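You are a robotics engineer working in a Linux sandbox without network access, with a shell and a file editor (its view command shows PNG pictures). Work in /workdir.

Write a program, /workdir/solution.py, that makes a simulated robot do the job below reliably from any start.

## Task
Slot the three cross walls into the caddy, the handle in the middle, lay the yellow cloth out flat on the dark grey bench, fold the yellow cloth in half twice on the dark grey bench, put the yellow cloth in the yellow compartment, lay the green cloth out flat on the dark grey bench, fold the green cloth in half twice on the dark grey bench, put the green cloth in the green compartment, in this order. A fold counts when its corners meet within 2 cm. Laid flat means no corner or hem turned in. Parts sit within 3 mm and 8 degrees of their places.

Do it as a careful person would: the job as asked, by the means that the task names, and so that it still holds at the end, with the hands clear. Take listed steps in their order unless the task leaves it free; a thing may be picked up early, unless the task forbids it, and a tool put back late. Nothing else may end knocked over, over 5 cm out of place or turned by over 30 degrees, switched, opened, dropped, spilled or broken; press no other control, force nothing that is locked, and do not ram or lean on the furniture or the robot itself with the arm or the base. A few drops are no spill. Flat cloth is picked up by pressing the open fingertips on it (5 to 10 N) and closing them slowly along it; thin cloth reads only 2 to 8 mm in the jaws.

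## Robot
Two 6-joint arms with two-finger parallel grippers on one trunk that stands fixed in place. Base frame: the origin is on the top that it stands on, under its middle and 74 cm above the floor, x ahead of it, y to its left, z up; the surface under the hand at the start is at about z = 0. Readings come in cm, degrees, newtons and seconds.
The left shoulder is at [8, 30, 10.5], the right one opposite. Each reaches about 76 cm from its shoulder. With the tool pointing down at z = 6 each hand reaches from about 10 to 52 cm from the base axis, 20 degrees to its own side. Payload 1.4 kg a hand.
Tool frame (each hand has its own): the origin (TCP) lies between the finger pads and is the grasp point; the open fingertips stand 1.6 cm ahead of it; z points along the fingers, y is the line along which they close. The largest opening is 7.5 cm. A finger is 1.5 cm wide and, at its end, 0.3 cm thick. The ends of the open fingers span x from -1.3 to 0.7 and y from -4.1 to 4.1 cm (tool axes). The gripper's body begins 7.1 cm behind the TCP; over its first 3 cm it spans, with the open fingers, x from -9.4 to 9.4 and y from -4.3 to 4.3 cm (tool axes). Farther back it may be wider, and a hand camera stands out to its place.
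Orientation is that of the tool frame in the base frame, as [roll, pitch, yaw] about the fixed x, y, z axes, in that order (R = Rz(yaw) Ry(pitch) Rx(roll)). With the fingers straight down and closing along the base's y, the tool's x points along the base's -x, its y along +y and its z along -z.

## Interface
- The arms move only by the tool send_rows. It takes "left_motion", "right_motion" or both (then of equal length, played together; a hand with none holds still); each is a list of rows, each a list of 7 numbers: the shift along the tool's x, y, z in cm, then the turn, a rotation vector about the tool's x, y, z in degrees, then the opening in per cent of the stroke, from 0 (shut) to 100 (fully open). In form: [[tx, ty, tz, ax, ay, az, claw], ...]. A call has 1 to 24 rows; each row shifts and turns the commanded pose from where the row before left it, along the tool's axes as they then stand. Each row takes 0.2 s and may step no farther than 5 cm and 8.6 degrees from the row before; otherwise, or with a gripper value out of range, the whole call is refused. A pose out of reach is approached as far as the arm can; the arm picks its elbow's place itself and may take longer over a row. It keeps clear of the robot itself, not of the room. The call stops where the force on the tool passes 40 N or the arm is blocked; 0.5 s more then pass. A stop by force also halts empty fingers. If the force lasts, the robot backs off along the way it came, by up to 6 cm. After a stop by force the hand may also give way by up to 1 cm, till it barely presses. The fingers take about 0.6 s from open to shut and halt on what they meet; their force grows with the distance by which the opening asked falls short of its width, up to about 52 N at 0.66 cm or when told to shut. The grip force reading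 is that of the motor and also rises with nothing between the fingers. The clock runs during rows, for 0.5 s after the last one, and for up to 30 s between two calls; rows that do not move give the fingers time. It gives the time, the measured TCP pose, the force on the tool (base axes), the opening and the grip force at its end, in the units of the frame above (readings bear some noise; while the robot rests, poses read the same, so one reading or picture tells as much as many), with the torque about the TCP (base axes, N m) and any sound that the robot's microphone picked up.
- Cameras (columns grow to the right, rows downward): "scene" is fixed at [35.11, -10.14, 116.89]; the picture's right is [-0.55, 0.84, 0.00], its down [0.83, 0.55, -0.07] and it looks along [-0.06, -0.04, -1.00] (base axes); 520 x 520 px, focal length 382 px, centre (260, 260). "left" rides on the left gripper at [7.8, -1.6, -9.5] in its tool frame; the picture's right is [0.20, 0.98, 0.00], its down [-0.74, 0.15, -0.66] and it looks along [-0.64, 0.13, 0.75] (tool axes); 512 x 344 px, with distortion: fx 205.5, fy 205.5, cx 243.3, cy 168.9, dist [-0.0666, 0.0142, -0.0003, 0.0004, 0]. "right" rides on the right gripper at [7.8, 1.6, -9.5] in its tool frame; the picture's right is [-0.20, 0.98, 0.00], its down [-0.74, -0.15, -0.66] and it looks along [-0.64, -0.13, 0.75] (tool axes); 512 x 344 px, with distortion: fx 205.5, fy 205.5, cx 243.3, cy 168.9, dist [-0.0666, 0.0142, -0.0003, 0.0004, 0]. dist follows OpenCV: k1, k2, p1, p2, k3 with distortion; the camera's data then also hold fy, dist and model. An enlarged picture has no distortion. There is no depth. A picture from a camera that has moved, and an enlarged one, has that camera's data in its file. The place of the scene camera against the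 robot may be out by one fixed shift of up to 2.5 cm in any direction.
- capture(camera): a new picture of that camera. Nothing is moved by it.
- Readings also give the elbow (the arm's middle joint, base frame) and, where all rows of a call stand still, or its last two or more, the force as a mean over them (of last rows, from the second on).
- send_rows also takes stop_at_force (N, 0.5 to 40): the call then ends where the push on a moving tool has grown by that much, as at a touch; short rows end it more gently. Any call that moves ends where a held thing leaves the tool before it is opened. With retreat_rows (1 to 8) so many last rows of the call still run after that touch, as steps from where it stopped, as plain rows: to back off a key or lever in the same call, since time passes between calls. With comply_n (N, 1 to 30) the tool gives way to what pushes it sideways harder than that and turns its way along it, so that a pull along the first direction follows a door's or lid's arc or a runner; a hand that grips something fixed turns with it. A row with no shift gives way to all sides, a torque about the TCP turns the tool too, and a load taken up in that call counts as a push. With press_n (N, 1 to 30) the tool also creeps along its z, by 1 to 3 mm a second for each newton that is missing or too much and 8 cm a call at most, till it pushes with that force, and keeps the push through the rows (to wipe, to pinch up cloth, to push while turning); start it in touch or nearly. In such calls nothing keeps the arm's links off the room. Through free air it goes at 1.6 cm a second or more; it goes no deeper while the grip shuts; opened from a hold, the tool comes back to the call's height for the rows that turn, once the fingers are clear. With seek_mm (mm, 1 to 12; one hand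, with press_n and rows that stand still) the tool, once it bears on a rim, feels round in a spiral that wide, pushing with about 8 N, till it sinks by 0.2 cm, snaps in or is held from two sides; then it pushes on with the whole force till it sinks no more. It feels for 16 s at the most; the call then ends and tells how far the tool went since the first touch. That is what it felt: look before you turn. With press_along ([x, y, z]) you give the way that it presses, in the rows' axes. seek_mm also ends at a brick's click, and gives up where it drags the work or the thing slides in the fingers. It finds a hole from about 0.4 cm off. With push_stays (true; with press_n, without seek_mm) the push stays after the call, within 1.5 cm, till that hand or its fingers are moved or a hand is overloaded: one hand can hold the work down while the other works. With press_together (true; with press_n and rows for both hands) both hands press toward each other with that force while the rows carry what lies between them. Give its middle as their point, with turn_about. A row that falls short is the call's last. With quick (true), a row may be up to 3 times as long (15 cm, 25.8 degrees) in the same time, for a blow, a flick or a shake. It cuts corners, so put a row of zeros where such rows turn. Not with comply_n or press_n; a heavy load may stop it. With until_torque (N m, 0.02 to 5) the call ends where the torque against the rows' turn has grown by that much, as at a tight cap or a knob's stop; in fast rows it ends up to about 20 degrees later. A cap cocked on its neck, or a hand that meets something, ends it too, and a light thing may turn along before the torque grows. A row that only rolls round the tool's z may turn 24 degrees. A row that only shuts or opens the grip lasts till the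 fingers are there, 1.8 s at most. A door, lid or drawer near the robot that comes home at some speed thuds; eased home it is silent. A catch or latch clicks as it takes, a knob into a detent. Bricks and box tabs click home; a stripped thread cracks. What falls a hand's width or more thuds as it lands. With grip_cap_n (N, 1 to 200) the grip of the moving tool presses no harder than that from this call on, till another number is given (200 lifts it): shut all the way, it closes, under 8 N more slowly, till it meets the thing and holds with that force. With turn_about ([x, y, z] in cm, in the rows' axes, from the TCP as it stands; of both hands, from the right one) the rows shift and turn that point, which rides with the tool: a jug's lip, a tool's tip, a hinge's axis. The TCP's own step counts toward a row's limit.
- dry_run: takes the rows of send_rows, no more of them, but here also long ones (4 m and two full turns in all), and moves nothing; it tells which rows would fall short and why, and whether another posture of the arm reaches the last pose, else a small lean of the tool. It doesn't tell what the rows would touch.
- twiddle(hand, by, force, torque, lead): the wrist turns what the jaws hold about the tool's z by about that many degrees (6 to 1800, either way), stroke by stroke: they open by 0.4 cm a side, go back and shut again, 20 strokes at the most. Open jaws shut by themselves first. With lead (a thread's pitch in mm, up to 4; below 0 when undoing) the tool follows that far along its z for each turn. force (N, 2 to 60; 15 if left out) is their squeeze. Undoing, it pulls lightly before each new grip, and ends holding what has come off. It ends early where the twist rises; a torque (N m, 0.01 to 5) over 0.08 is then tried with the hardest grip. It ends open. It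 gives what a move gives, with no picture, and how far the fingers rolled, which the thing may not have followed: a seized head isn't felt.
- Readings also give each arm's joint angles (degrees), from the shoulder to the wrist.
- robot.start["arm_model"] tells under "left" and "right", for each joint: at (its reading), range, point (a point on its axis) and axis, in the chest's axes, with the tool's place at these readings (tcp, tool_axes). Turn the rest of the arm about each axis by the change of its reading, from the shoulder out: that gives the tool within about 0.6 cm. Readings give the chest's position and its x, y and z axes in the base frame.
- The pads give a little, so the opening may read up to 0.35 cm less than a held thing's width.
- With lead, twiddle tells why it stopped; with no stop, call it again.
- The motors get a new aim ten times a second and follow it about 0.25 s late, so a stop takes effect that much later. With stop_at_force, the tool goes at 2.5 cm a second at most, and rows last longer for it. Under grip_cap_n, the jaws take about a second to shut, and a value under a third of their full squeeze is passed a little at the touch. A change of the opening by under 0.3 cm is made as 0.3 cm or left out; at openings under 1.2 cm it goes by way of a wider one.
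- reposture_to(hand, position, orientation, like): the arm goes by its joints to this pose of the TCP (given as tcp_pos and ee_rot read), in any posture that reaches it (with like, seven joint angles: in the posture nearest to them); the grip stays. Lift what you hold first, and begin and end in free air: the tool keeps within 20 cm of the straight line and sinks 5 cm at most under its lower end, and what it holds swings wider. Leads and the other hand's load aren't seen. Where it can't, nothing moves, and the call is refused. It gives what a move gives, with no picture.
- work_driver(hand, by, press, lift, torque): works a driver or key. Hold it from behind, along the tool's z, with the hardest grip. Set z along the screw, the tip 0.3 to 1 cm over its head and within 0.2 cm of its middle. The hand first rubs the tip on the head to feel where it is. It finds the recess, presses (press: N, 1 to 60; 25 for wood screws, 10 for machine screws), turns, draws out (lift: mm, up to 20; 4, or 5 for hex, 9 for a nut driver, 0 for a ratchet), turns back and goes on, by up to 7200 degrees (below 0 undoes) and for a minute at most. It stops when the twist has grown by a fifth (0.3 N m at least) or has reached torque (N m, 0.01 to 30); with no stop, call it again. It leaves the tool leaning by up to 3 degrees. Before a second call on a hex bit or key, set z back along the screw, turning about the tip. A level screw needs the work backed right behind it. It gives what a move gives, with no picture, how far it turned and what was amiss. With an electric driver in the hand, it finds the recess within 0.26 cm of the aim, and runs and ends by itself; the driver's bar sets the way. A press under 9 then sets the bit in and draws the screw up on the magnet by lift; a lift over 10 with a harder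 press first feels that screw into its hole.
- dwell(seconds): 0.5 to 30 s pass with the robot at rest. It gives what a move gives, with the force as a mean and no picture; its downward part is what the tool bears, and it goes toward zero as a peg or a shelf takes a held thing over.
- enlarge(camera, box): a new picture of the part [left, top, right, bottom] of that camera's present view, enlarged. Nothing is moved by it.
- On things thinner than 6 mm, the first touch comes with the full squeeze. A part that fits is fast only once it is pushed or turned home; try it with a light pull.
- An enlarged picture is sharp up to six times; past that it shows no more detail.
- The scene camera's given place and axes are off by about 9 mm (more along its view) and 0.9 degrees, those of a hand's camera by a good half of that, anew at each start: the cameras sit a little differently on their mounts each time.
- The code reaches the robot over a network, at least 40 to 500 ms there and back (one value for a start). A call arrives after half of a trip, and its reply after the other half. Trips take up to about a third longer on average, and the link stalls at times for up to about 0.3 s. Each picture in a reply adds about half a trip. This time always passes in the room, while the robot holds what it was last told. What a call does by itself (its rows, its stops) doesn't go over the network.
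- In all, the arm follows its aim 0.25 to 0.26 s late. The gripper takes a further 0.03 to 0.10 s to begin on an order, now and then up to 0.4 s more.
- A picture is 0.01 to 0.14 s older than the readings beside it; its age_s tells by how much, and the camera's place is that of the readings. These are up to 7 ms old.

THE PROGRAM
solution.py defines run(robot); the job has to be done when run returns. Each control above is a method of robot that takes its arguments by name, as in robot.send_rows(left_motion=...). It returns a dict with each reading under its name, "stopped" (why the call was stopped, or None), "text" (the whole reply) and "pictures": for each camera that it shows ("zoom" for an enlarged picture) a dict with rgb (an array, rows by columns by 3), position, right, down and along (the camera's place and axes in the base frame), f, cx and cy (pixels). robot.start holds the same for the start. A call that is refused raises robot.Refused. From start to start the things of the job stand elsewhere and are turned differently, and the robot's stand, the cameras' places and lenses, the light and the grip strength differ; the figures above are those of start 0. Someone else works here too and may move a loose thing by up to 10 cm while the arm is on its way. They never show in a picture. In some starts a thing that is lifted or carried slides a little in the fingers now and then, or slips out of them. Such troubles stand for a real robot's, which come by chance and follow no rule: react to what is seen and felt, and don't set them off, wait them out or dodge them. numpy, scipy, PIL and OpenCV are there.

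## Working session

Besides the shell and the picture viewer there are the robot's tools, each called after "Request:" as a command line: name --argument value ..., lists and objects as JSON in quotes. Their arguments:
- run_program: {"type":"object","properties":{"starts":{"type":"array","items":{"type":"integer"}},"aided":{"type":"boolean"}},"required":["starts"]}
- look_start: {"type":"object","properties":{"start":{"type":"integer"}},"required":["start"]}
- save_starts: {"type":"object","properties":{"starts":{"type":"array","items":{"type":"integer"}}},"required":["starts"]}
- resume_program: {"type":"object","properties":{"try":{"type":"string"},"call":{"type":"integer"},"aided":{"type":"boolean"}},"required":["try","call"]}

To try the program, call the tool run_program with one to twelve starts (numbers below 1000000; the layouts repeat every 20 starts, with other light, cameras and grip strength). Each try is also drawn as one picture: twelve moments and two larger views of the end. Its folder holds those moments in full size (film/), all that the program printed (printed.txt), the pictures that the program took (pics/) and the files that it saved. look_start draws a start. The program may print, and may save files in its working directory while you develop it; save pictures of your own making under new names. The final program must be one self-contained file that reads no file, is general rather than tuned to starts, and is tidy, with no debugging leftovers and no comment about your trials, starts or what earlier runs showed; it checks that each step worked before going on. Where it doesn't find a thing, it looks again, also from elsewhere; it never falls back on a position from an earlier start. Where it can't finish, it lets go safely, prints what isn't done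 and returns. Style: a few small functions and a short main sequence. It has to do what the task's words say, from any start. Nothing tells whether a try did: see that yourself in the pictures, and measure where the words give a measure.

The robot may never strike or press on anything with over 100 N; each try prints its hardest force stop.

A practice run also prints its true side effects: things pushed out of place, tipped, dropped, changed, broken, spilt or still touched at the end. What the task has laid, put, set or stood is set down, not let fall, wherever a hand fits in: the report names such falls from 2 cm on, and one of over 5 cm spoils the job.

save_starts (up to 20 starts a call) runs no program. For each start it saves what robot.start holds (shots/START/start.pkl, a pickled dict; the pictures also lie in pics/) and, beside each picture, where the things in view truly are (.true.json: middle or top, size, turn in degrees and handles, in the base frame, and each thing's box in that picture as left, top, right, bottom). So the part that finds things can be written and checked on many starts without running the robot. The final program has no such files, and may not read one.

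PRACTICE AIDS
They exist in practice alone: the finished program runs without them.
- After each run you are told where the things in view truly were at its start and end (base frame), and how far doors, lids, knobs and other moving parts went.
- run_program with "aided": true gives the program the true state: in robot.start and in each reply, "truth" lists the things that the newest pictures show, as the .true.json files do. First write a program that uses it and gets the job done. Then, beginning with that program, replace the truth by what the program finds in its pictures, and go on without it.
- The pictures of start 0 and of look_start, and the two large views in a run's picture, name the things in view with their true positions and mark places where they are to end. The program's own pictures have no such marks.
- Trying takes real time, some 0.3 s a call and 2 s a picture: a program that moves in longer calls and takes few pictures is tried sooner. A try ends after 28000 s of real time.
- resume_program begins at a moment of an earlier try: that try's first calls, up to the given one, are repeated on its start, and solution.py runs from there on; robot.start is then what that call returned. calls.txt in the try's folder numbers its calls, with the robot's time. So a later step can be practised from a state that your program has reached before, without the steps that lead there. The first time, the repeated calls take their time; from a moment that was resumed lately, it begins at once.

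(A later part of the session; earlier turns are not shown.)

```bash
cd /workdir && cat src/a_head.py src/b_arm.py src/c_view.py
```

```text
"""Slot the cross walls into the caddy, then fold both cloths twice and put each in its compartment.

Lengths are in cm and angles in degrees, in the robot's base frame.
"""
import contextlib
import copy
import itertools

import cv2
import numpy as np
from scipy import ndimage, optimize
from scipy.spatial.transform import Rotation

X, Y, UP = np.eye(3)


class Trouble(Exception):
    """A step that cannot be done or did not work."""


class Stopped(Trouble):
    """A move that the robot cut short."""


class Lost(Trouble):
    """A thing that is not where it was thought to be."""


class Slipped(Stopped):
    """A held thing left the fingers."""


def unit(v):
    return np.asarray(v, float) / max(np.linalg.norm(v), 1e-9)


def heading(deg):
    return np.array([np.cos(np.radians(deg)), np.sin(np.radians(deg)), 0.])


def bearing(v):
    return np.degrees(np.arctan2(v[1], v[0]))


def wrap(deg, period=360):
    return (deg + period / 2) % period - period / 2


def at(p, z=0.):
    return np.array([p[0], p[1], z], float)


def dist(p, q):
    return float(np.hypot(p[0] - q[0], p[1] - q[1]))


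def turn(vector):
    return Rotation.from_rotvec(vector, degrees=True).as_matrix()


def turn_of(matrix):
    return Rotation.from_matrix(matrix).as_rotvec(degrees=True)


def tool(yaw, lean=0.):
    """Tool axes with the fingers leaning by `lean` toward `yaw`, the camera behind them."""
    c, s = np.cos(np.radians(lean)), np.sin(np.radians(lean))
    ahead = heading(yaw)
    return np.column_stack([-c * ahead - s * UP, np.cross(UP, ahead), s * ahead - c * UP])


ORIGIN = np.zeros(3), np.eye(3)


def carried(pose, start, end):
    """Where a pose (point, axes) gets to when it rides along from pose `start` to pose `end`."""
    twist = end[1] @ start[1].T
    return end[0] + twist @ (pose[0] - start[0]), twist @ pose[1]


def raised(pose, by):
    return pose[0] + by * UP, pose[1]


class Placed:
    """Something with an `origin` and `axes`."""

    @property
    def pose(self):
        return self.origin, self.axes

    def placed(self, origin, axes):
        other = copy.copy(self)
        other.origin, other.axes = np.array(origin, float), axes
        return other

    def carried(self, start, end):
        return self.placed(*carried(self.pose, start, end))


# ---------------------------------------------------------------- arms

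LINKS = np.array([26.4, 25.22, 7.4])
SHOULDER, HAND, HAND_OFFSET, TIP, STROKE, ELBOW_BEND = 2., 16.63, 4.4, 1.6, 7.5, 13.77
JOINT_LOW = np.array([-145, -88, ELBOW_BEND, -88, -88, -118])
JOINT_HIGH = np.array([145, 118, 175, 88, 88, 118])
GIVE = np.array([.41, .41, .41, 3.3, 3.3, 3.3])  # degrees that a joint yields to 1 N cm per degree
SAG = np.array([[0, 0, 0], [.13, .08, .03], [0, .06, .02], [0, 0, .25], [0, 0, 0], [0, 0, 0]])


def link_angles(q):
    return np.radians([q[1], q[1] + q[2] - ELBOW_BEND, q[1] + q[2] + q[3]])


def forward(base, q):
    """The fingertip point and tool axes at these joint angles."""
    angles = link_angles(q)
    wrist = base + (SHOULDER + LINKS @ np.sin(angles)) * heading(q[0]) + LINKS @ np.cos(angles) * UP
    axes = turn(q[0] * UP) @ Rotation.from_euler('YXZ', [q[1] + q[2] + q[3], -q[4], q[5]], degrees=True).as_matrix()
    return wrist + axes @ [HAND_OFFSET, 0, HAND + TIP], axes


def inverse(base, tip, axes):
    """The joint angles for a pose; a point too far away gives a straight elbow."""
    upper, fore, link = LINKS
    z, wrist = axes[:, 2], tip - axes @ [HAND_OFFSET, 0, HAND + TIP] - base
    out = unit(at(wrist))
    pitch = np.arctan2(z @ out, z[2]) % (2 * np.pi)
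    a, b = wrist @ out - SHOULDER - link * np.sin(pitch), wrist[2] - link * np.cos(pitch)
    elbow = np.arccos(np.clip((a * a + b * b - upper ** 2 - fore ** 2) / (2 * upper * fore), -1, 1))
    shoulder = np.arctan2(a, b) - np.arctan2(fore * np.sin(elbow), upper + fore * np.cos(elbow))
    x = np.cos(pitch) * out - np.sin(pitch) * UP
    q = np.degrees([np.arctan2(out[1], out[0]), shoulder, elbow, pitch - shoulder - elbow,
                    np.arcsin(z[1] * out[0] - z[0] * out[1]), np.arctan2(-axes[:, 1] @ x, axes[:, 0] @ x)])
    return q + [0, 0, ELBOW_BEND, -ELBOW_BEND, 0, 0]


def trailing(q, side):
    """How far each joint stays behind its command: by its load, and by its friction in the way it turns."""
    reach = LINKS @ np.sin(link_angles(q))
    return (np.array([.12 * side, -.13 - .006 * reach, -.04, 0, .007 * q[4], .14 * side]),
            np.array([.33, .1 + .029 * reach, .92, .95, .95, .82]))


class Arm:
    """One arm. A pose is (fingertip point, tool axes) as it truly is, once `error` has been measured."""

    def __init__(self, robot, name):
        self.robot, self.name, self.reply = robot, name, robot.start
        self.side = 1 if name == 'left' else -1
        self.base = np.array([6., 30. * self.side, 10.5])
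        self.error = np.zeros(15)  # joint offsets, shift of the base, shift and turn of the camera
        self.opening, self.push = self.width, 0.  # push: the force with which it is to bear down
        self.eye = View(robot.start['pictures'][name]).carried(self.reading, ORIGIN)
        self.anchor()

    def read(self, what):
        return np.array(self.reply[f'{self.name}_{what}'])

    @property
    def width(self):
        return float(self.read('gripper_width'))

    @property
    def reading(self):
        axes = Rotation.from_euler('xyz', self.read('ee_rot'), degrees=True).as_matrix()
        return self.read('tcp_pos') + TIP * axes[:, 2], axes

    @property
    def pose(self):
        return self.true(self.reading)

    def true(self, reading):
        q = inverse(self.base, *reading)
        return forward(self.base + self.error[6:9], q + self.error[:6] + SAG @ np.sin(link_angles(q)))

    def joints(self, tip, axes):
        """What the joints read at a true pose."""
        q = inverse(self.base + self.error[6:9], tip, axes)
        return q - self.error[:6] - SAG @ np.sin(link_angles(q))

    def margin(self, tip, axes):
        """Degrees left to the nearest joint limit."""
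        q = self.joints(tip, axes)
        return min((q - JOINT_LOW).min(), (JOINT_HIGH - q).min(), q[2] - ELBOW_BEND - 10)

    def anchor(self):
        """Make the commanded pose a known one: the present pose."""
        tip, axes = self.command = self.reading
        self.aim, self.lead, self.push = self.pose, np.zeros(6), 0.
        try:
            self.reply = self.robot.reposture_to(
                hand=self.name, position=(tip - TIP * axes[:, 2]).tolist(),
                orientation=Rotation.from_matrix(axes).as_euler('xyz', degrees=True).tolist())
        except self.robot.Refused:
            pass

    def attitude(self, tip, axes):
        """The tool's lean outward, lean sideways and roll, as seen from the arm's base."""
        local = turn([0, -180, 0]) @ turn(-bearing(tip - self.base) * UP) @ axes
        return Rotation.from_matrix(local).as_euler('YXZ', degrees=True) * [-1, 1, 1]

    def reaching(self, tip, attitude):
        """The pose with this attitude, leant farther out and rolled back where the joints need it."""
        out, side, roll = attitude
        while out < 80:
            axes = turn(bearing(tip - self.base) * UP) @ Rotation.from_euler(
                'YXZ', [180 - out, side, roll], degrees=True).as_matrix()
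            q = self.joints(tip, axes)
            if abs(q[5]) > JOINT_HIGH[5] - 2 and abs(roll) > 1:
                roll -= np.sign(roll)
            elif q[3] > JOINT_HIGH[3] - 2 or q[2] < ELBOW_BEND + 12:
                out += .5
            elif self.margin(tip, axes) > 1.9:
                return tip, axes
            else:
                break
        raise Trouble(f'the {self.name} hand cannot reach {tip.round(1)}')

    def between(self, start, end, count):
        """Poses and openings along the straight line between two stops."""
        a, b = self.attitude(*start[:2]), self.attitude(*end[:2])
        return [(*self.reaching(start[0] + t * (end[0] - start[0]), a + t * (b - a)), start[2] + t * (end[2] - start[2]))
                for t in np.arange(1, count + 1) / count]

    def row(self, q):
        """The row that takes the commanded pose to these joint readings."""
        (p, a), (r, b) = self.command, forward(self.base, np.clip(q, JOINT_LOW + .5, JOINT_HIGH - .5))
        self.command = r, b
        shift = a.T @ (r - TIP * b[:, 2] - p + TIP * a[:, 2])
        return [*shift.tolist(), *turn_of(a.T @ b).tolist(), float(np.clip(100 * self.opening / STROKE, 0, 100))]

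    def rows(self, poses):
        """Rows through the poses; each joint is led by its dead band in the way it turns."""
        rows, last = [], self.joints(*self.aim)
        for tip, axes, self.opening in poses:
            q = self.joints(tip, axes)
            load, band = trailing(q, self.side)
            self.lead = self.lead + np.clip(np.clip(self.lead + 8 * (q - last), -band, band) - self.lead, -1, 1)
            rise = np.array([forward(self.base, q + step)[0][2] - forward(self.base, q - step)[0][2] for step in np.eye(6) / 2])
            rows.append(self.row(q + load + self.lead - self.push * GIVE * rise))
            last, self.aim = q, (tip, axes)
        return rows

    def move(self, *stops, **how):
        drive({self: stops}, **how)

    def route(self, tip, axes, height, opening=None):
        """Stops that lead up to `height`, round the arm's base and down to the pose."""
        start = self.aim[0]
        ends = np.array([[dist(p, self.base), bearing(p - self.base), *self.attitude(p, a)]
                         for p, a in (self.aim, (tip, axes))])
        stops = [(at(start, max(start[2], height)),)]
        for t in np.linspace(0, 1, max(4, int(np.ptp(ends[:, 1]) / 20)))[1:]:
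            radius, angle, *attitude = ends[0] + t * (ends[1] - ends[0])
            z = max(height, start[2] + t * (tip[2] - start[2]))
            stops.append((*self.reaching(at(self.base + radius * heading(angle), z), attitude), opening))
        return stops + [(tip, axes)]


def send(rows, **options):
    """Play rows for one arm or both; a stop leaves the commanded pose unknown, so it is set anew."""
    arms = list(rows)
    for i in range(0, len(rows[arms[0]]), 24):
        reply = arms[0].robot.send_rows(**{a.name + '_motion': rows[a][i:i + 24] for a in arms}, **options)
        for arm in arms:
            arm.reply = reply
        if reply['stopped'] or 'out of reach' in reply['text']:
            for arm in arms:
                arm.opening = rows[arm][i][6] * STROKE / 100
                arm.anchor()
            why = str(reply['stopped'] or 'a pose was out of reach')
            raise (Slipped if 'left the tool' in why else Stopped)(why)


def drive(plans, step=3.4, spin=6., grip=2.5, **options):
    """Move arms together through stops (tip, axes, opening); None keeps what was before."""
    paths = {arm: [(*arm.aim, arm.opening)] for arm in plans}
    for stops in itertools.zip_longest(*plans.values(), fillvalue=()):
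        ends = {arm: tuple(old if new is None else new for old, new in zip(paths[arm][-1], (*stop, None, None, None)))
                for arm, stop in zip(plans, stops)}
        count = 1
        while True:
            legs = {arm: arm.between(paths[arm][-1], ends[arm], count) for arm in plans}
            need = max(max(np.linalg.norm(b[0] - a[0]) / step, np.linalg.norm(turn_of(a[1].T @ b[1])) / spin,
                           abs(b[2] - a[2]) / grip)
                       for arm in plans for a, b in zip(paths[arm][-1:] + legs[arm], legs[arm]))
            if need <= 1.001 or count > 150:
                break
            count = int(np.ceil(count * need - .001))
        for arm in plans:
            paths[arm] += legs[arm]
    send({arm: arm.rows(paths[arm][1:]) for arm in plans}, **options)


def settle(*arms, within=.15, tries=3):
    """Work the arms, in free air, up to the poses they were aimed at."""
    for _ in range(tries):
        rows = {}
        for arm in arms:
            off, twist = arm.aim[0] - arm.pose[0], turn_of(arm.aim[1] @ arm.pose[1].T)
            if np.linalg.norm(off) < within and np.linalg.norm(twist) < 4 * within:
                continue
            goal, now, start = arm.joints(*arm.aim), arm.joints(*arm.pose), inverse(arm.base, *arm.command)
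            load, band = trailing(goal, arm.side)
            lag, way = start - now - load, np.sign(goal - now)
            arm.lead = np.where(abs(goal - now) > .12, way * np.clip(way * lag, band, 2.2 * band), .5 * lag)
            rows[arm] = [arm.row(start + t * (goal + load + arm.lead - start)) for t in (.5, 1, 1)]
        if not rows:
            return
        send(rows)


# ---------------------------------------------------------------- cameras


class View(Placed):
    """A picture and its camera."""

    def __init__(self, picture):
        self.rgb = np.ascontiguousarray(picture['rgb'], np.uint8)
        self.origin = np.array(picture['position'], float)
        self.axes = Rotation.from_matrix(np.column_stack([picture[k] for k in ('right', 'down', 'along')])).as_matrix()
        self.focal = np.array([picture['f'], picture.get('fy', picture['f'])], float)
        self.centre = np.array([picture['cx'], picture['cy']], float) - .5
        self.lens = np.array(picture.get('dist', np.zeros(5)), float)
        self.size = np.array(self.rgb.shape[1::-1])

    def bend(self, q):
        """Lens distortion of normalised picture points."""
        k1, k2, p1, p2, k3 = self.lens
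        x, y = q[..., 0], q[..., 1]
        r = np.minimum(x * x + y * y, 4)
        return np.stack([x * k + 2 * p1 * x * y + p2 * (r + 2 * x * x), y * k + p1 * (r + 2 * y * y) + 2 * p2 * x * y], -1)

    def pixels(self, points):
        local = (np.asarray(points) - self.origin) @ self.axes
        return self.centre + self.focal * self.bend(local[..., :2] / np.maximum(local[..., 2:], 1e-3))

    def rays(self, pixels):
        goal = q = (np.asarray(pixels) - self.centre) / self.focal
        for _ in range(12):
            q = q + goal - self.bend(q)
        return np.concatenate([q, np.ones_like(q[..., :1])], -1) @ self.axes.T

    def ground(self, pixels, z=0.):
        rays = self.rays(pixels)
        return self.origin + rays * (z - self.origin[2]) / rays[..., 2:]

    def holds(self, pixels, border=1):
        return ((pixels >= border) & (pixels <= self.size - 1 - border)).all(-1)

    def sample(self, points, image=None):
        """The colours (or the values of `image`) seen at a two-dimensional array of points."""
        pixels = np.clip(self.pixels(points), -9, 9999).astype(np.float32)
        return cv2.remap(self.rgb if image is None else image, pixels[..., 0], pixels[..., 1], cv2.INTER_LINEAR)


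def true_eye(arm):
    """The hand's camera as it truly sits on the tool."""
    return arm.eye.carried(ORIGIN, (arm.error[9:12], turn(arm.error[12:])))


def reading_of(arm, view):
    """What the arm read when its camera took this picture."""
    return carried(ORIGIN, arm.eye.pose, view.pose)


def mounted(arm, view):
    """A hand camera's picture, with the camera where it truly was."""
    return view.placed(*true_eye(arm).carried(ORIGIN, arm.true(reading_of(arm, view))).pose)


def capture(robot, camera):
    return View(robot.capture(camera=camera)['pictures'][camera])


def enlarge(robot, camera, view, points):
    """A new picture of the part of `view` that holds the points."""
    pixels = view.pixels(points).reshape(-1, 2)
    half = np.clip((np.ptp(pixels, axis=0) / view.size).max() / 2, 1 / 12, 1 / 2) * view.size
    middle = np.clip((pixels.min(0) + pixels.max(0)) / 2, half, view.size - half)
    box = [int(round(v)) for v in (*(middle - half), *(middle + half))]
    return View(robot.enlarge(camera=camera, box=box)['pictures']['zoom'])


def look(arm, points=None):
    """A new picture from the hand, enlarged round the points."""
    if points is None:
        return mounted(arm, capture(arm.robot, arm.name))
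    eye = true_eye(arm).carried(ORIGIN, arm.pose)
    return enlarge(arm.robot, arm.name, eye, points).carried(arm.eye.carried(ORIGIN, arm.reading).pose, eye.pose)


def viewpoint(arm, points, merit, leans=(10, 25, 40), clear=0.):
    """A pose on the arm's own side from which its camera shows the points, along a line of sight of high `merit`."""
    middle, found = points.mean(0), []
    for radius, angle, height in itertools.product(range(20, 51, 5), range(-110, 111, 10), (11, 18)):
        tip = at(arm.base + radius * heading(angle), height)
        if tip[1] * arm.side < 11 or dist(tip, (0, 0)) < 22 or min(dist(tip, p) for p in points) < clear:
            continue
        for lean, skew in itertools.product(leans, (-50, -25, 0, 25, 50)):
            pose = tip, tool(bearing(middle - tip) + skew, lean)
            view = arm.eye.carried(ORIGIN, pose)
            pixels, way = view.pixels(points), middle - view.origin
            shown = view.holds(pixels, 10) & (pixels[:, 1] < np.clip(abs(pixels[:, 0] - view.centre[0]) + 90, 125, 230))
            if dist(view.origin, arm.base) > 13:
                found.append((shown.mean() + merit(unit(way)) - np.linalg.norm(way) / 100, len(found), pose))
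    return next(pose for _, _, pose in sorted(found, reverse=True) if arm.margin(*pose) > 6)
```

```bash
cd /workdir && cat src/d_fit.py src/e_calibrate.py src/f_cell.py
```

```text
# ---------------------------------------------------------------- finding the plywood parts

BENCH, WOOD, LIT_WOOD, CUT, YELLOW, GREEN, HIDDEN = range(7)
COLOURS = np.array([[120, 117, 125], [140, 110, 55], [220, 180, 105], [62, 44, 38], [220, 178, 50], [85, 145, 85], [0, 0, 0.]])
CONTRAST = np.array([[.25, .25, .25], [1, -1, 0], [.5, .5, -1]]).T
PITCH = 18.8
SEEN = .17  # the share of its edges that a picture must show of a thing


class Body(Placed):
    """A thing made of boxes (x, y and z range, and what its x, y and z faces show)."""

    def __init__(self, boxes):
        self.boxes, (self.origin, self.axes) = boxes, ORIGIN
        spans = np.sort(np.array([box[:3] for box in boxes], float))
        self.low, self.high, self.faces = spans[..., 0], spans[..., 1], np.array([box[3] for box in boxes])

    def point(self, *local):
        return self.origin + self.axes @ np.array(local, float)

    def corners(self):
        return np.array([self.point(*p) for p in itertools.product(*zip(self.low.min(0), self.high.max(0)))])

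    def gap(self, point):
        local = (point - self.origin) @ self.axes
        return np.linalg.norm(local - np.clip(local, self.low, self.high), axis=1).min()

    def cast(self, origin, rays):
        """How far each ray goes to this body, and what it meets there."""
        start, rays = (origin - self.origin) @ self.axes, (rays @ self.axes)[:, None] + 1e-9
        a, b = (self.low - start) / rays, (self.high - start) / rays
        near = np.minimum(a, b)
        depth = np.where((near.max(-1) < np.maximum(a, b).min(-1)) & (near.max(-1) > 0), near.max(-1), np.inf)
        box, each = depth.argmin(1), np.arange(len(depth))
        return depth[each, box], self.faces[box, near[each, box].argmax(-1)]

    def edges(self, step):
        """Points along all box edges, and the edges' directions."""
        points, ways = [], []
        for low, high in zip(self.low, self.high):
            for k in range(3):
                count = int(round((high[k] - low[k]) / step))
                spans = [(low[i], high[i]) if high[i] - low[i] > .05 else (high[i],) for i in range(3)]
                spans[k] = low[k] + (np.arange(count) + .5) / max(count, 1) * (high[k] - low[k])
                grid = np.stack(np.meshgrid(*spans), -1).reshape(-1, 3)
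                points.append(grid)
                ways.append(np.tile(np.eye(3)[k], (len(grid), 1)))
        return self.origin + np.concatenate(points) @ self.axes.T, np.concatenate(ways) @ self.axes.T


UPRIGHT = (CUT, WOOD, CUT)
CADDY = Body([((-20.2, 20.2), (-9.2, 9.2), (0, .5), (CUT, WOOD, LIT_WOOD)),
              ((.35, 18.5), (-9.1, 9.1), (.5, .52), (YELLOW,) * 3), ((-18.5, -.35), (-9.1, 9.1), (.5, .52), (GREEN,) * 3)]
             + [(x, (side * 9.2, side * 9.7), z, UPRIGHT) for side in (-1, 1)
                for x, z in [((-20.2, 20.2), (0, 1.5))] + [((end * a, end * b), (1.5, 4)) for end in (-1, 1)
                                                           for a, b in ((.3, PITCH - .3), (PITCH + .3, 20.2))]])
END_WALL = Body([((-9.1, 9.1), (-.25, .25), (0, 1), UPRIGHT), ((-10.1, 10.1), (-.25, .25), (1, 3.5), UPRIGHT)])
HANDLE_WALL = Body(END_WALL.boxes + [((-3.45, 3.45), (-.25, .25), (5.3, 6.2), (HIDDEN, WOOD, CUT)),
                                     ((-4.2, 4.2), (-.25, .25), (3.5, 4.4), (HIDDEN, WOOD, CUT))]
                   + [((side * 2.6, side * 3.7), (-.25, .25), (4.4, 5.3), (HIDDEN, WOOD, HIDDEN)) for side in (-1, 1)])
REST = Body([((-5.6, 5.6), (-4.3, 4.3), (0, .5), (CUT, CUT, WOOD))]
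            + [((side * 4, side * 5.6), (-4.3, 4.3), (.5, 1.5), (WOOD, WOOD, WOOD)) for side in (-1, 1)])
PLACES = {-3.2: END_WALL, 0: HANDLE_WALL, 3.2: END_WALL}


def rest_with(places):
    """The rest with walls standing at these places across it."""
    return Body(REST.boxes + [(x, np.add(y, place), np.add(z, .5), faces)
                              for place in places for x, y, z, faces in PLACES[place].boxes])


def hand_of(arm):
    """The gripper, as something that hides what is behind it."""
    half = arm.width / 2
    return Body([((back, .9), (side * (half - .1), side * (half + thick)), z, (HIDDEN,) * 3) for side in (-1, 1)
                 for back, thick, z in ((-1.5, .9, (-2, .2)), (-2.2, 1.5, (-4.5, -2)), (-4, 2.6, (-9, -4.5)))]
                + [((-4.5, 1.5), (-5.5, 5.5), (-20, -8.5), (HIDDEN,) * 3)]).placed(*arm.pose)


def outline(view, body, others, step):
    """The edge points of `body` that show: points, pixels, normals in the picture and the change of colour there."""
    points, ways = body.edges(step)
    pixels = view.pixels(points)
    along = view.pixels(points + .05 * ways) - pixels
    normals = along[:, ::-1] * [1, -1] / (np.linalg.norm(along, axis=1, keepdims=True) + 1e-9)
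    depth = (points - view.origin) @ view.axes[:, 2]
    keep = view.holds(pixels, 3) & (depth > 2)
    points, pixels, normals, depth = points[keep], pixels[keep], normals[keep], depth[keep]
    seen, near = [], []
    for side in (-.3, .3):
        rays = view.rays(pixels + side * normals)
        ranges, faces = np.array([b.cast(view.origin, rays) for b in (body, *others)]).transpose(1, 0, 2)
        near.append(ranges.min(0))
        seen.append(np.where(np.isinf(near[-1]), BENCH, faces[ranges.argmin(0), np.arange(len(rays))]).astype(int))
    keep = (seen[0] != seen[1]) & (np.maximum(*seen) < HIDDEN) & (abs(np.minimum(*near) - depth) < .25)
    before, after = COLOURS[seen[0][keep]], COLOURS[seen[1][keep]]
    change = (after - before) @ CONTRAST / (before + after).mean(1, keepdims=True) * 2
    return points[keep], pixels[keep], normals[keep], change


def edge_strength(view, pixels, normals, change, offsets, blur):
    """How well the picture shows each expected edge at each offset along its normal."""
    image = view.rgb.astype(np.float32)
    spots = (pixels[:, None] + offsets[:, None] * normals[:, None]).astype(np.float32)
    profiles = cv2.remap(cv2.GaussianBlur(image, (0, 0), .5), spots[..., 0], spots[..., 1], cv2.INTER_CUBIC,
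                         borderMode=cv2.BORDER_REPLICATE)
    spacing = offsets[1] - offsets[0]
    light = ndimage.gaussian_filter1d(profiles.mean(-1), 6 * blur / spacing, axis=1) + 10
    slope = ndimage.gaussian_filter1d(profiles, blur / spacing, axis=1, order=1) @ CONTRAST / (light[..., None] * spacing)
    size = np.linalg.norm(change, axis=1)
    match = np.einsum('nlk,nk->nl', slope, change / size[:, None])
    match -= .5 * np.sqrt(np.maximum((slope ** 2).sum(-1) - match ** 2, 0))
    return np.tanh(np.maximum(match, 0) * 2.5 * (blur + 1) / size[:, None])


def freedoms(pivot, shifts=(), turns=()):
    """Ways in which a body may be off, one usual error each: rows of (turn in radians, shift of the base's origin)."""
    return np.array([np.r_[0, 0, 0, shift] for shift in shifts]
                    + [np.r_[np.radians(t), np.cross(pivot, np.radians(t))] for t in turns])


def fit(view, body, ways, others=(), step=.6):
    """Move `body` in the given ways till its edges lie on those in the picture; gives it and the share found."""
    rng, amounts, spread = np.random.default_rng(0), np.zeros(len(ways)), np.eye(len(ways))
    for blur in (5, 2.5, 1.2, .8, .8):
        points, pixels, normals, change = outline(view, body, others, step * (2 if blur > 2 else 1))
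        if len(points) < 12:
            return body, 0.
        motion = np.cross(ways[:, None, :3], points) + ways[:, None, 3:]
        slopes = ((view.pixels(points + .01 * motion) - pixels) * normals).sum(-1) / .01
        offsets = np.arange(-24, 24.1) * blur / 2
        strength, each = edge_strength(view, pixels, normals, change, offsets, blur), np.arange(len(points))
        move = np.zeros(len(ways))
        if blur > 1:
            wide = ndimage.gaussian_filter1d(strength, 1.5, axis=1)
            wide[:, [0, -1]] = 0
            spread = np.linalg.inv(np.eye(len(ways)) / 2 + slopes @ slopes.T / len(points) / (6 * blur) ** 2)
            for _ in range(10):
                tries = rng.multivariate_normal(move, spread, 500)
                score = wide[each, np.clip(np.rint(tries @ slopes * 2 / blur) + 24, 0, 48).astype(int)].mean(1)
                elite = tries[np.argsort(-score + .003 * ((tries + amounts) ** 2).sum(1))[:40]]
                move, spread = elite.mean(0), .8 * np.cov(elite.T) + .2 * spread
        for width in (2 * blur, 1.3 * blur, blur):
            pull = strength ** 3 * np.exp(-.5 * ((offsets - (move @ slopes)[:, None]) / (2 * width)) ** 2)
            peak = np.clip(pull.argmax(1), 3, 45)[:, None] + np.arange(-3, 4)
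            mass = strength[each[:, None], peak] ** 4 + 1e-12
            found = (mass * offsets[peak]).sum(1) / mass.sum(1)
            weight = np.minimum(strength[each, peak[:, 3]] * 2, 1) ** 2 / (1 + ((found - move @ slopes) / width) ** 2) ** 2
            information = (slopes * weight) @ slopes.T / (2 * blur ** 2)
            move = np.linalg.solve(information + np.eye(len(ways)), (slopes * weight) @ found / (2 * blur ** 2) - amounts)
        amounts += move
        twist = move @ ways
        rotation, middle = Rotation.from_rotvec(twist[:3]).as_matrix(), points.mean(0)
        body = body.placed(middle + np.cross(twist[:3], middle) + twist[3:] + rotation @ (body.origin - middle),
                           rotation @ body.axes)
    return body, float(weight.mean())


def on_bench(body, shift, turn_by, rise=0., tilt=0.):
    """The ways in which a thing that stands on the bench may seem to be off."""
    return freedoms(body.origin, np.diag([shift, shift, rise]), np.diag([tilt, tilt, turn_by]))


def upright(body):
    return body.placed(at(body.origin), turn(bearing(body.axes[:, 0]) * UP))


def tints(view):
    """How yellow, how green and how brown each pixel is, from 0 to 1."""
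    r, g, b = cv2.GaussianBlur(view.rgb.astype(np.float32), (0, 0), .7).transpose(2, 0, 1)
    warm, green = (np.minimum(r, g) - b) / (np.maximum(r, g) + 20), (g - np.maximum(r, b)) / (g + 20)
    return {'yellow': np.clip((warm - .2) / .12, 0, 1) * (r > .92 * g) * (g > .68 * r),
            'green': np.clip((green - .06) / .08, 0, 1),
            'brown': np.clip(((r - b) / (r + 20) - .1) / .1, 0, 1) * (r > g)}


def ground_grid(low, high, cell, z=0.):
    x, y = np.meshgrid(np.arange(low[0], high[0], cell), np.arange(low[1], high[1], cell), indexing='ij')
    return np.stack([x, y, np.full_like(x, z)], -1)


def within(local, half_x, half_y, middle_x=0.):
    return 1. * (abs(local[..., 0] - middle_x) < half_x) * (abs(local[..., 1]) < half_y)


def best_match(grid, maps, pattern, reach, angles):
    """The place, turn and score at which `pattern` (a weight for each map, from a thing's own x and y) fits best."""
    cell = grid[1, 0, 0] - grid[0, 0, 0]
    reach = round(reach / cell) * cell
    around, found = ground_grid((-reach, -reach), (reach + cell / 2,) * 2, cell), []
    for angle in angles:
        weights = pattern(around @ turn(angle * UP))
        score = sum(cv2.filter2D(np.float32(m), -1, np.float32(w), borderType=cv2.BORDER_CONSTANT) for m, w in zip(maps, weights))
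        spot = np.unravel_index(score.argmax(), score.shape)
        found.append((score[spot] / np.maximum(weights, 0).sum(), angle, spot))
    score, angle, spot = max(found)
    return at(grid[spot]), angle, score


def spot_caddy(view):
    """The caddy's rough place, from its two coloured floors."""
    def pattern(local):
        ring = within(local, 25, 14.5) - within(local, 21.5, 11)
        return [within(local, 9, 9, side * PITCH / 2) - ring for side in (1, -1)]

    grid, tint = ground_grid((-15, -45), (65, 45), 1, .5), tints(view)
    place, angle, score = best_match(grid, [view.sample(grid, tint[c]) for c in ('yellow', 'green')], pattern, 29, range(0, 360, 6))
    return CADDY.placed(place, turn(angle * UP)) if score > .4 else None


def spot_rest(view, caddy, walls):
    """The rest, in which walls stand at these places, or None."""
    def pattern(local):
        def footprint(extra):
            return np.max([within(local, 5.6 + extra, 4.3 + extra)]
                          + [within(local - y * Y, 10.1 + extra, .7 + extra) for y in walls], 0)
        return [footprint(0) - .7 * (footprint(4) - footprint(1.5))]

    grid, tint = ground_grid((-15, -60), (60, 15), .5, 1.5), tints(view)
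    cloth = ndimage.binary_dilation(ndimage.binary_opening(view.sample(grid, tint['yellow']) > .5, np.ones((19, 19))), iterations=12)
    brown = view.sample(grid, tint['brown']) * ~cloth * (1 - within((grid - caddy.origin) @ caddy.axes, 21, 10.5))
    for _ in range(4):
        place, angle, _ = best_match(grid, [brown], pattern, 17, range(-90, 90, 5))
        rest = rest_with(walls).placed(place, turn(angle * UP))
        rest, share = fit(view, rest, on_bench(rest, 1, 5), [caddy])
        if share > SEEN:
            return rest
        brown *= np.linalg.norm(grid - place, axis=-1) > 9
    return None


# ---------------------------------------------------------------- measuring the robot's own errors

FINGER_ENDS = np.array([[.5, -3.95, 0], [.5, 3.95, 0]])
USUAL_ERROR = np.array([.3, .25, .3, 2.2, 2, 2.5, .8, .8, .25, .5, .35, .5, .35, .35, .35])


def finger_apex(image, guess):
    """The pixel of the dark fingertip that stands up near `guess` in a grey picture, or None."""
    scale, reach = 4, 30
    patch = cv2.warpAffine(image, np.c_[scale * np.eye(2), scale * (reach - guess)], (2 * scale * reach,) * 2, flags=cv2.INTER_CUBIC)
    patch = cv2.GaussianBlur(patch, (0, 0), 2)
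    dark, light = np.percentile(patch[-60:], 12), np.percentile(patch[:120], 30)
    for _ in range(2):
        labels, count = ndimage.label(patch < (dark + light) / 2)
        rows, columns = np.nonzero(labels == 1 + np.argmax(np.bincount(labels[-1], minlength=count + 2)[1:]))
        if len(rows) < 500 or rows.min() < 20 or light < 1.2 * dark:
            return None
        top, middle = rows.min(), int(columns[rows < rows.min() + 5].mean())
        light = np.median(patch[top - 16:top - 8, max(middle - 10, 0):middle + 10])
    apex = np.array([columns[rows < top + 5].mean(), top]) / scale + guess - reach
    return apex if dist(apex, guess) < 24 else None


def fingertips(arm, views):
    """The pixels of the open fingertips; blending the pictures evens out what lies behind them."""
    greys = np.float32([view.rgb.max(-1) for view in (arm.eye, *views)])
    found = [[apex for image in (greys.max(0), greys.mean(0), greys[0]) if (apex := finger_apex(image, guess)) is not None]
             for guess in arm.eye.pixels(FINGER_ENDS)]
    if not all(found):
        raise Lost(f'the {arm.name} camera does not show the fingertips')
    return np.array([np.median(apexes, axis=0) for apexes in found])


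class Sighting:
    """Where one hand picture shows the caddy."""

    def __init__(self, arm, view, caddy):
        self.arm, self.view, view = arm, view, mounted(arm, view)
        body, self.share = fit(view, caddy, freedoms(view.origin, 1.8 * np.eye(3), 3 * np.eye(3)), [hand_of(arm)])
        self.seen = carried(body.pose, view.pose, ORIGIN)

    def misfit(self, caddy):
        """How far the picture is from what the arm's errors and the caddy's place predict, in usual errors."""
        pose = self.arm.true(reading_of(self.arm, self.view))
        tip, axes = carried(pose, carried(self.seen, ORIGIN, mounted(self.arm, self.view).pose), caddy.pose)
        return np.r_[(tip - pose[0]) / .15, turn_of(axes @ pose[1].T) / .3] * (self.share > .25)


def solve_errors(arms, sightings, caddy):
    """Set the arms' errors to those that explain the sightings best; gives the caddy and each sighting's misfit."""
    tips = {arm: fingertips(arm, [s.view for s in sightings if s.arm is arm]) for arm in arms}

    def apply(x):
        for arm, error in zip(arms, x[3:].reshape(len(arms), -1)):
            arm.error = error * USUAL_ERROR
        return caddy.placed(caddy.origin + at(x), turn(x[2] * UP) @ caddy.axes)

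    def misfits(x):
        body = apply(x)
        off = np.concatenate([s.misfit(body) for s in sightings]
                             + [np.ravel(true_eye(arm).pixels(FINGER_ENDS) - tips[arm]) / .4 for arm in arms])
        return np.r_[off / (1 + (off / 2) ** 2) ** .25, x[:3] / 5, x[3:]]

    caddy = apply(optimize.least_squares(misfits, np.zeros(3 + 15 * len(arms)), ftol=1e-4).x)
    return caddy, [abs(s.misfit(caddy)).max() if s.share > .25 else np.inf for s in sightings]


class Cell:
    """The robot and what it knows of the things on the bench."""

    def __init__(self, robot):
        self.robot = robot
        self.arms = self.left, self.right = Arm(robot, 'left'), Arm(robot, 'right')
        self.scene = self.given = View(robot.start['pictures']['scene'])
        self.caddy = self.rest = self.watched = None  # watched: the caddy as the left camera sees it
        self.waiting, self.slotted = list(PLACES), []  # the walls in the rest and in the caddy

    def overhead(self, points=None):
        """A new picture from the scene camera, enlarged round the points."""
        view = capture(self.robot, 'scene') if points is None else enlarge(self.robot, 'scene', self.scene, points)
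        return view.carried(self.given.pose, self.scene.pose)

    def stand_aside(self, right=-65., left=-5., radius=25.):
        """Draw the hands in toward these bearings from their bases."""
        drive({arm: arm.route(*arm.reaching(at(arm.base + radius * heading(angle), 14), (5, 0, 0)), 13)
               for arm, angle in zip(self.arms, (left, right))})

    def slot(self, index, flip=0):
        """The wall for a slot (-1, 0 or 1) at its place."""
        wall = END_WALL if index else HANDLE_WALL
        return wall.placed(self.caddy.point(index * PITCH, 0, .5), self.caddy.axes @ turn((90 + flip) * UP))

    def screens(self):
        """What may hide a thing from a camera."""
        return [hand_of(arm) for arm in self.arms] + [self.slot(index) for index in self.slotted]

    def locate(self, view, body, others=(), shift=1., turn_by=2.5):
        """The thing on the bench where this picture shows it."""
        found, share = fit(view, body, on_bench(body, shift, turn_by, .25, .4), [*self.screens(), *others])
        note(f'   locate share {share:.2f} moved {found.origin - body.origin} {turn_of(found.axes @ body.axes.T)}')  # dev
        keep(view, [found], self.screens() + list(others))  # dev
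        if share < SEEN:
            raise Lost('a part is not where it was')
        return found

    def search(self, what, spot):
        """What `spot` finds in a scene picture, with the arms out of the way here or there."""
        for right, left in ((-65, -5), (-100, 30), (10, -5)):
            self.stand_aside(right, left)
            found = spot(self.overhead())
            if found is not None:
                return found
        raise Trouble(f'{what} was not found')

    def find_caddy(self):
        rough = self.search('the caddy', spot_caddy)
        self.caddy = upright(self.locate(self.overhead(rough.corners()), rough, turn_by=4))

    def find_rest(self):
        self.rest = self.search('the wall rest', lambda view: spot_rest(view, self.caddy, self.waiting))

    def persist(self, step, *what):
        """Do a step; if it fails, lift the hands, look anew where things are and try again."""
        for _ in range(2):
            try:
                return step(self, *what)
            except (Trouble, self.robot.Refused) as trouble:
                note('RETRY', step.__name__, repr(trouble))  # dev
                self.lift_hands()
                self.find_caddy()
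                self.find_rest()
        return step(self, *what)

    def lift_hands(self):
        for arm in self.arms:
            arm.anchor()
            arm.move((at(arm.aim[0], max(arm.aim[0][2], 12)),), step=1.5)


def survey(cell):
    """Measure, on the caddy, how far the arms and the cameras are off."""
    for attempt in range(3):
        rough = (attempt == 0 and spot_caddy(cell.scene)) or cell.search('the caddy', spot_caddy)
        rough, _ = fit(cell.overhead() if attempt else cell.scene, rough, on_bench(rough, 1.5, 3, 2, .6))
        seen, share = fit(cell.overhead(rough.corners()), rough, on_bench(rough, .4, 1, 1.5, .6))
        sightings = []
        for toward, lean in ((115, 15), (80, 40), (40, 10)):
            drive({arm: arm.route(*viewpoint(arm, seen.edges(6)[0], lambda way: -abs(wrap(bearing(way) + arm.side * toward)) / 60,
                                             [lean]), 13) for arm in cell.arms})
            sightings += [Sighting(arm, capture(cell.robot, arm.name), upright(seen)) for arm in cell.arms]
        cell.caddy, misfits = solve_errors(cell.arms, sightings, upright(seen))
        note(f'survey share {share:.2f} {A(*[s.share for s in sightings])} misfits {A(*misfits)} caddy {cell.caddy.origin} {turn_of(cell.caddy.axes)[2]:.2f}')  # dev
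        for arm in cell.arms:
            arm.aim = arm.pose
            note(f'   {arm.name} {arm.error}')  # dev
        if share > SEEN and sorted(misfits)[-2] < 4:
            cell.scene = cell.scene.carried(seen.pose, cell.caddy.pose)
            return
    raise Trouble('the cameras do not agree on the caddy')
```

```bash
cd /workdir && cat src/g_walls.py
```

```text
# ---------------------------------------------------------------- the walls

HOVER, WALL_OPENING, WALL_WIDTHS = 4.6, 2.6, (.25, .7)


def holds_wall(arm):
    return arm.opening == 0 and WALL_WIDTHS[0] < arm.width < WALL_WIDTHS[1]


def plan_grasp(cell, wall, goal):
    """The cost, the hand's pose on the wall and the turns of wall and goal, for the best grasp that suits both; or None."""
    arm, found = cell.right, []
    depth = 3.7 if wall.high[:, 2].max() > 4 else 1.8
    for lean, *flips in itertools.product(range(0, 46, 3), (0, 180), (0, 180)):
        grasp = depth * UP, tool(0, lean)
        ends = [(body.origin, body.axes @ turn(flip * UP)) for body, flip in zip((wall, goal), flips)]
        poses = [carried(grasp, ORIGIN, end) for end in ends]
        margin = min(arm.margin(*raised(pose, height)) for pose in poses for height in (0, HOVER + 1))
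        lenses = [arm.eye.carried(ORIGIN, pose).origin for pose in poses]
        room = min(min(dist(lens, arm.base) - 9.8, cell.caddy.gap(lens) - 3) for lens in lenses)
        if margin > 4 and room > 0:
            found.append((lean + 10 * max(2 - room, 0) + max(18 - margin, 0), grasp, *flips))
    return min(found, key=lambda plan: plan[0], default=None)


def grip(arm, holder, pose, look_at, opening, widths):
    """Close the fingers at `pose` on a part of `holder`, corrected by what `look_at` makes of the hand's picture."""
    arm.move(*arm.route(*raised(pose, HOVER), 12, opening))
    pose = carried(pose, holder.pose, look_at(look(arm)).pose)
    arm.move(*arm.route(*raised(pose, 2.5), 0)[-2:], step=2)
    arm.move(pose, step=1.3)
    settle(arm, tries=1)
    log(arm, 'before grip')  # dev
    arm.move((None, None, 0), (None, None, 0), grip=1.5)
    log(arm, 'gripped')  # dev
    if not widths[0] < arm.width < widths[1]:
        arm.move((None, None, opening), ())
        raise Lost('the fingers missed')
    return pose


def watch_slot(cell, goal):
    """Bring the left camera to where it sees the slot from the side, and find the caddy in its picture."""
    arm, corners = cell.left, np.r_[goal.corners(), goal.corners() + 7 * UP]
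    arm.move(*arm.route(*viewpoint(arm, corners, lambda way: 2 * min(abs(way @ goal.axes[:, 1]), .7), clear=13), 13, 0))
    cell.watched = cell.caddy
    for points, off in ((None, .6), (np.r_[corners + 5 * X, corners - 5 * X], .15)):
        view = look(arm, points)
        cell.watched, share = fit(view, cell.watched, freedoms(view.origin, off * np.eye(3), 2 * off * np.eye(3)), cell.screens())
        note(f'   watch share {share:.2f} {cell.watched.origin - cell.caddy.origin} {turn_of(cell.watched.axes @ cell.caddy.axes.T)}')  # dev
        keep(view, [cell.watched], cell.screens())  # dev


def sight_wall(cell, wall, caddy, doubt=1.):
    """The wall, which is in or over the caddy, where the left camera shows it along its length and in height."""
    corners = np.r_[wall.corners() + doubt * UP, wall.corners() * [1, 1, 0]]
    view = look(cell.left, np.r_[corners + 4 * X, corners - 4 * X])
    others = [wall.carried(caddy.pose, cell.watched.pose), *cell.screens()]
    fits = [fit(view, cell.watched, on_bench(cell.watched, off, off), others) for off in (.04, .4)]
    cell.watched, caddy_share = fits[fits[1][1] > 1.15 * fits[0][1]]
    keep(view, [cell.watched], others)  # dev
    view = view.carried(cell.watched.pose, caddy.pose)
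    along, across, up = wall.axes.T
    ways = freedoms(cell.right.pose[0], [.6 * doubt * along, .03 * across, .4 * doubt * up], [2.5 * doubt * across, .2 * up])
    found, share, pivot = wall, 0., (cell.right.pose[0], np.eye(3))
    for tilt in (0, -3, 3, -7, 7, -11, 11):
        if abs(tilt) < 4 or share < 1.5 * SEEN:
            tilted = wall.carried(pivot, (pivot[0], turn(tilt * doubt * across)))
            found, share = max((found, share), fit(view, tilted, ways, [caddy, *cell.screens()]), key=lambda each: each[1])
            note(f'    tilt {tilt} share {share:.2f}')  # dev
    note(f'   shares {fits[0][1]:.2f} {fits[1][1]:.2f} {share:.2f} moved {(found.origin - wall.origin) @ wall.axes} {turn_of(wall.axes.T @ found.axes)}')  # dev
    keep(view, [found], [caddy] + cell.screens())  # dev
    if share < SEEN:
        raise Lost('the wall is not to be seen')
    return found


def in_plane(wall, goal):
    """The wall, put in the plane of its slot."""
    tip, axes = carried(wall.pose, goal.pose, ORIGIN)
    return wall.placed(*carried((tip * [1, 0, 1], turn(turn_of(axes) * Y)), ORIGIN, goal.pose))


def offset_of(wall, goal):
    """How far the wall's worse end is from its goal along its length, across it and in height."""
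    return np.abs([(wall.point(end, 0, 0) - goal.point(end, 0, 0)) @ goal.axes for end in (-10, 10)]).max(0)


def level_wall(cell, wall, goal):
    """Stand a wall that has slid in the fingers on the caddy's sides, under a light grip, till it sits as it should."""
    arm, inward = cell.right, unit(cell.caddy.point(5, 0, 0) - at(goal.origin))
    perch = carried(ORIGIN, wall.pose, (goal.origin + 3 * inward + 2.6 * UP, goal.axes))
    note('  levelling')  # dev
    arm.move(raised(perch, HOVER + 1), raised(perch, 2.5), step=1.2)
    arm.move(perch, (), step=.4, grip_cap_n=5)
    log(arm, 'levelled')  # dev
    arm.move((), (), raised(perch, HOVER), step=1.2, grip_cap_n=200)


def align_wall(cell, wall, goal):
    """Bring the held wall right over its slot; gives the wall in the hand's axes and the caddy as the hand sees it."""
    arm = cell.right
    for attempt in range(5):
        caddy, pose = cell.locate(look(arm), cell.caddy, [wall.carried(ORIGIN, arm.pose)]), arm.pose
        if attempt == 1:
            wall = sight_wall(cell, wall.carried(ORIGIN, pose), caddy).carried(pose, ORIGIN)
        held, over = wall.carried(ORIGIN, pose), goal.placed(*raised(goal.carried(cell.caddy.pose, caddy.pose).pose, HOVER))
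        note(f'  align off {offset_of(held, over)} true {true_wall(cell, goal)}')  # dev
        if attempt and (offset_of(held, over) < (.25, .2, .6)).all():
            break
        arm.move(carried(pose, held.pose, over.pose), step=1.5, spin=3)
        settle(arm, within=.1, tries=2)
    return wall, caddy


def enter_slot(cell, wall, seat, caddy, drift):
    """Lower the held wall, swaying it across the slot's mouth; tells whether both its ends went in."""
    arm, across = cell.right, seat.axes[:, 1]
    tip, axes = carried(ORIGIN, wall.pose, seat.pose)
    arm.move((tip + 2 * UP - drift * across, axes), step=.5)
    log(arm, 'mouth')  # dev
    arm.move(*[(tip + height * UP + (sway - drift) * across,)
               for height, sway in ((1.9, .45), (1.8, -.45), (1.7, .45), (1.6, -.45), (1.3, 0), (.9, 0))], step=.4)
    log(arm, 'half down')  # dev
    if arm.pose[0][2] > tip[2] + 2.1:
        return False
    seen = sight_wall(cell, in_plane(wall.carried(ORIGIN, arm.pose), seat), caddy)
    note(f'  half off {offset_of(seen, seat)} {(seen.origin - seat.origin) @ seat.axes} true {true_wall(cell, seat)}')  # dev
    return offset_of(seen, seat)[2] < 2.1


def sink_wall(cell, wall, goal, seat):
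    """Let the wall sink in its slots; while one end stays up, shift it toward the other. Tells whether it is home."""
    arm = cell.right
    for _ in range(4):
        arm.move((None, None, WALL_OPENING), (), raised(carried(ORIGIN, wall.pose, seat.pose), .4), grip=1)
        caddy = cell.locate(look(arm), cell.caddy, [seat])
        seat = goal.carried(cell.caddy.pose, caddy.pose)
        seen = sight_wall(cell, seat.placed(*raised(seat.pose, .4)), caddy, 1.2)
        back, front = (seen.point(end, 0, 0)[2] - seat.origin[2] for end in (-9, 9))
        note(f'  sunk {back:.2f} {front:.2f} {(seen.origin - seat.origin) @ seat.axes} true {true_wall(cell, seat)}')  # dev
        if max(back, front) < .5:
            return True
        arm.move(raised(carried(ORIGIN, wall.pose, seat.pose), .4))
        arm.move((None, None, 0), (), grip=1.5)
        arm.move((arm.aim[0] + .8 * np.sign(back - front) * seat.axes[:, 0],), (), step=.2)
    return False


def seat_wall(cell, gripped, index, flip):
    """Bring a wall (given in the hand's axes, as it was gripped) home in its slot."""
    arm, goal, wall, drift = cell.right, cell.slot(index, flip), gripped, 0.
    watch_slot(cell, goal)
    tip, axes = carried(ORIGIN, wall.pose, goal.pose)
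    arm.move(*arm.route(tip + (HOVER + 3) * UP, axes, tip[2] + 10), step=2.5, spin=5)
    if not holds_wall(arm):
        arm.move((tip + HOVER * UP, None, WALL_OPENING))
        if sink_wall(cell, wall, goal, goal.carried(cell.caddy.pose, cell.locate(look(arm), cell.caddy, [goal]).pose)):
            return
        arm.move((tip + (HOVER + 1) * UP,), step=1)
    for _ in range(9):
        wall = sight_wall(cell, wall.carried(ORIGIN, arm.pose), cell.caddy, 2.5).carried(arm.pose, ORIGIN)
        if np.linalg.norm(turn_of(gripped.axes.T @ wall.axes)) > 6 or np.linalg.norm(wall.origin - gripped.origin) > 1.8:
            level_wall(cell, wall := gripped, goal)
            continue
        wall, caddy = align_wall(cell, wall, goal)
        seat = goal.carried(cell.caddy.pose, caddy.pose)
        if enter_slot(cell, wall, seat, caddy, drift) and sink_wall(cell, wall, goal, seat):
            return
        held = wall.carried(ORIGIN, arm.pose)
        seat = goal.carried(cell.caddy.pose, cell.locate(look(arm), cell.caddy, [held]).pose)
        drift = np.clip(drift + .6 * (held.origin - seat.origin) @ seat.axes[:, 1], -.35, .35)
        note(f'  stuck drift {drift:.2f} true {true_wall(cell, goal)}')  # dev
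        tip, axes = carried(ORIGIN, wall.pose, seat.pose)
        arm.move((tip + 2 * UP, axes), (tip + (HOVER + 1) * UP,), step=1)
    raise Trouble('a wall does not go down in its slot')


def choose_wall(cell, index):
    """The place in the rest of a wall for this slot, and the plan for it; an awkward rest is set straight first."""
    for attempt in range(2):
        plans = {place: plan for place in cell.waiting if bool(place) == bool(index)
                 if (plan := plan_grasp(cell, PLACES[place].placed(cell.rest.point(0, place, .5), cell.rest.axes), cell.slot(index)))}
        if plans:
            return min(plans.items(), key=lambda item: item[1][0])
        if attempt or not index:
            raise Trouble('no grasp suits both the rest and the slot')
        place = at([30, cell.caddy.origin[1] - 25])
        move_rest(cell, place, [angle for angle in range(0, 360, 20)
                                if plan_grasp(cell, END_WALL.placed(place + .5 * UP, turn(angle * UP)), cell.slot(index))])


def take_wall(cell, index):
    """Lift a wall for this slot out of the rest; gives it in the hand's axes, and the turn that it is to have in the slot."""
    arm = cell.right
    place, (_, grasp, turned, flip) = choose_wall(cell, index)
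    note(f'== slot {index} place {place} grasp {grasp[0]} lean {np.degrees(np.arcsin(grasp[1][0, 2])):.0f}')  # dev
    start = cell.rest.point(0, place, .5), cell.rest.axes @ turn(turned * UP)
    pose = grip(arm, cell.rest, carried(grasp, ORIGIN, start), lambda view: cell.locate(view, cell.rest, [cell.caddy]),
                WALL_OPENING, WALL_WIDTHS)
    arm.move(raised(pose, HOVER), step=1.5)
    cell.waiting.remove(place)
    cell.rest = rest_with(cell.waiting).placed(*cell.rest.pose)
    return PLACES[place].carried(grasp, ORIGIN), flip


def slot_wall(cell, index):
    """Take a wall from the rest and put it in this slot."""
    wall, flip = cell.persist(take_wall, index)
    cell.persist(seat_wall, wall, index, flip)
    cell.right.move(raised(cell.right.aim, 6), step=2)
    cell.slotted.append(index)
    note(f'  released {true_wall(cell, cell.slot(index))}')  # dev


def move_rest(cell, place, angles=range(0, 360, 15)):
    """Carry the rest, by one of its rails, to this place and one of these angles."""
    arm, rest, found = cell.right, cell.rest, []
    for rail, yaw, lean, goal in itertools.product((-4.8, 4.8), (-90, 90), (0, 10, 20), [turn(a * UP) for a in angles]):
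        grasp = np.array([rail, 0, .75]), tool(yaw, lean)
        poses = [carried(grasp, ORIGIN, end) for end in (rest.pose, (place, goal))]
        margin = min(arm.margin(*pose) for pose in poses)
        room = min(min(dist(pose[0], arm.base) - 6, dist(arm.eye.carried(ORIGIN, pose).origin, arm.base)) for pose in poses)
        rolls = [arm.attitude(*pose)[2] for pose in poses]
        found.append((min(margin, 6) + min(room, 14) - lean / 10 - np.ptp(rolls) / 90 + min(8 + min(pose[0][0] for pose in poses), 0), len(found), *poses))
    _, _, start, end = max(found)
    note(f'== move rest {start[0]} {arm.attitude(*start)} -> {end[0]} {arm.attitude(*end)}')  # dev
    pose = grip(arm, rest, start, lambda view: cell.locate(view, rest, [cell.caddy]), 3.6, (1.2, 2))
    arm.move(*arm.route(*raised(end, 1), 3.3), step=2, spin=4)
    arm.move(raised(end, -.1), step=.8)
    arm.move((None, None, 3.6), (None, None, 3.6), raised(end, 6), step=2, grip=1)
    cell.rest = upright(cell.locate(look(arm), rest.carried(start, end), [cell.caddy]))
```

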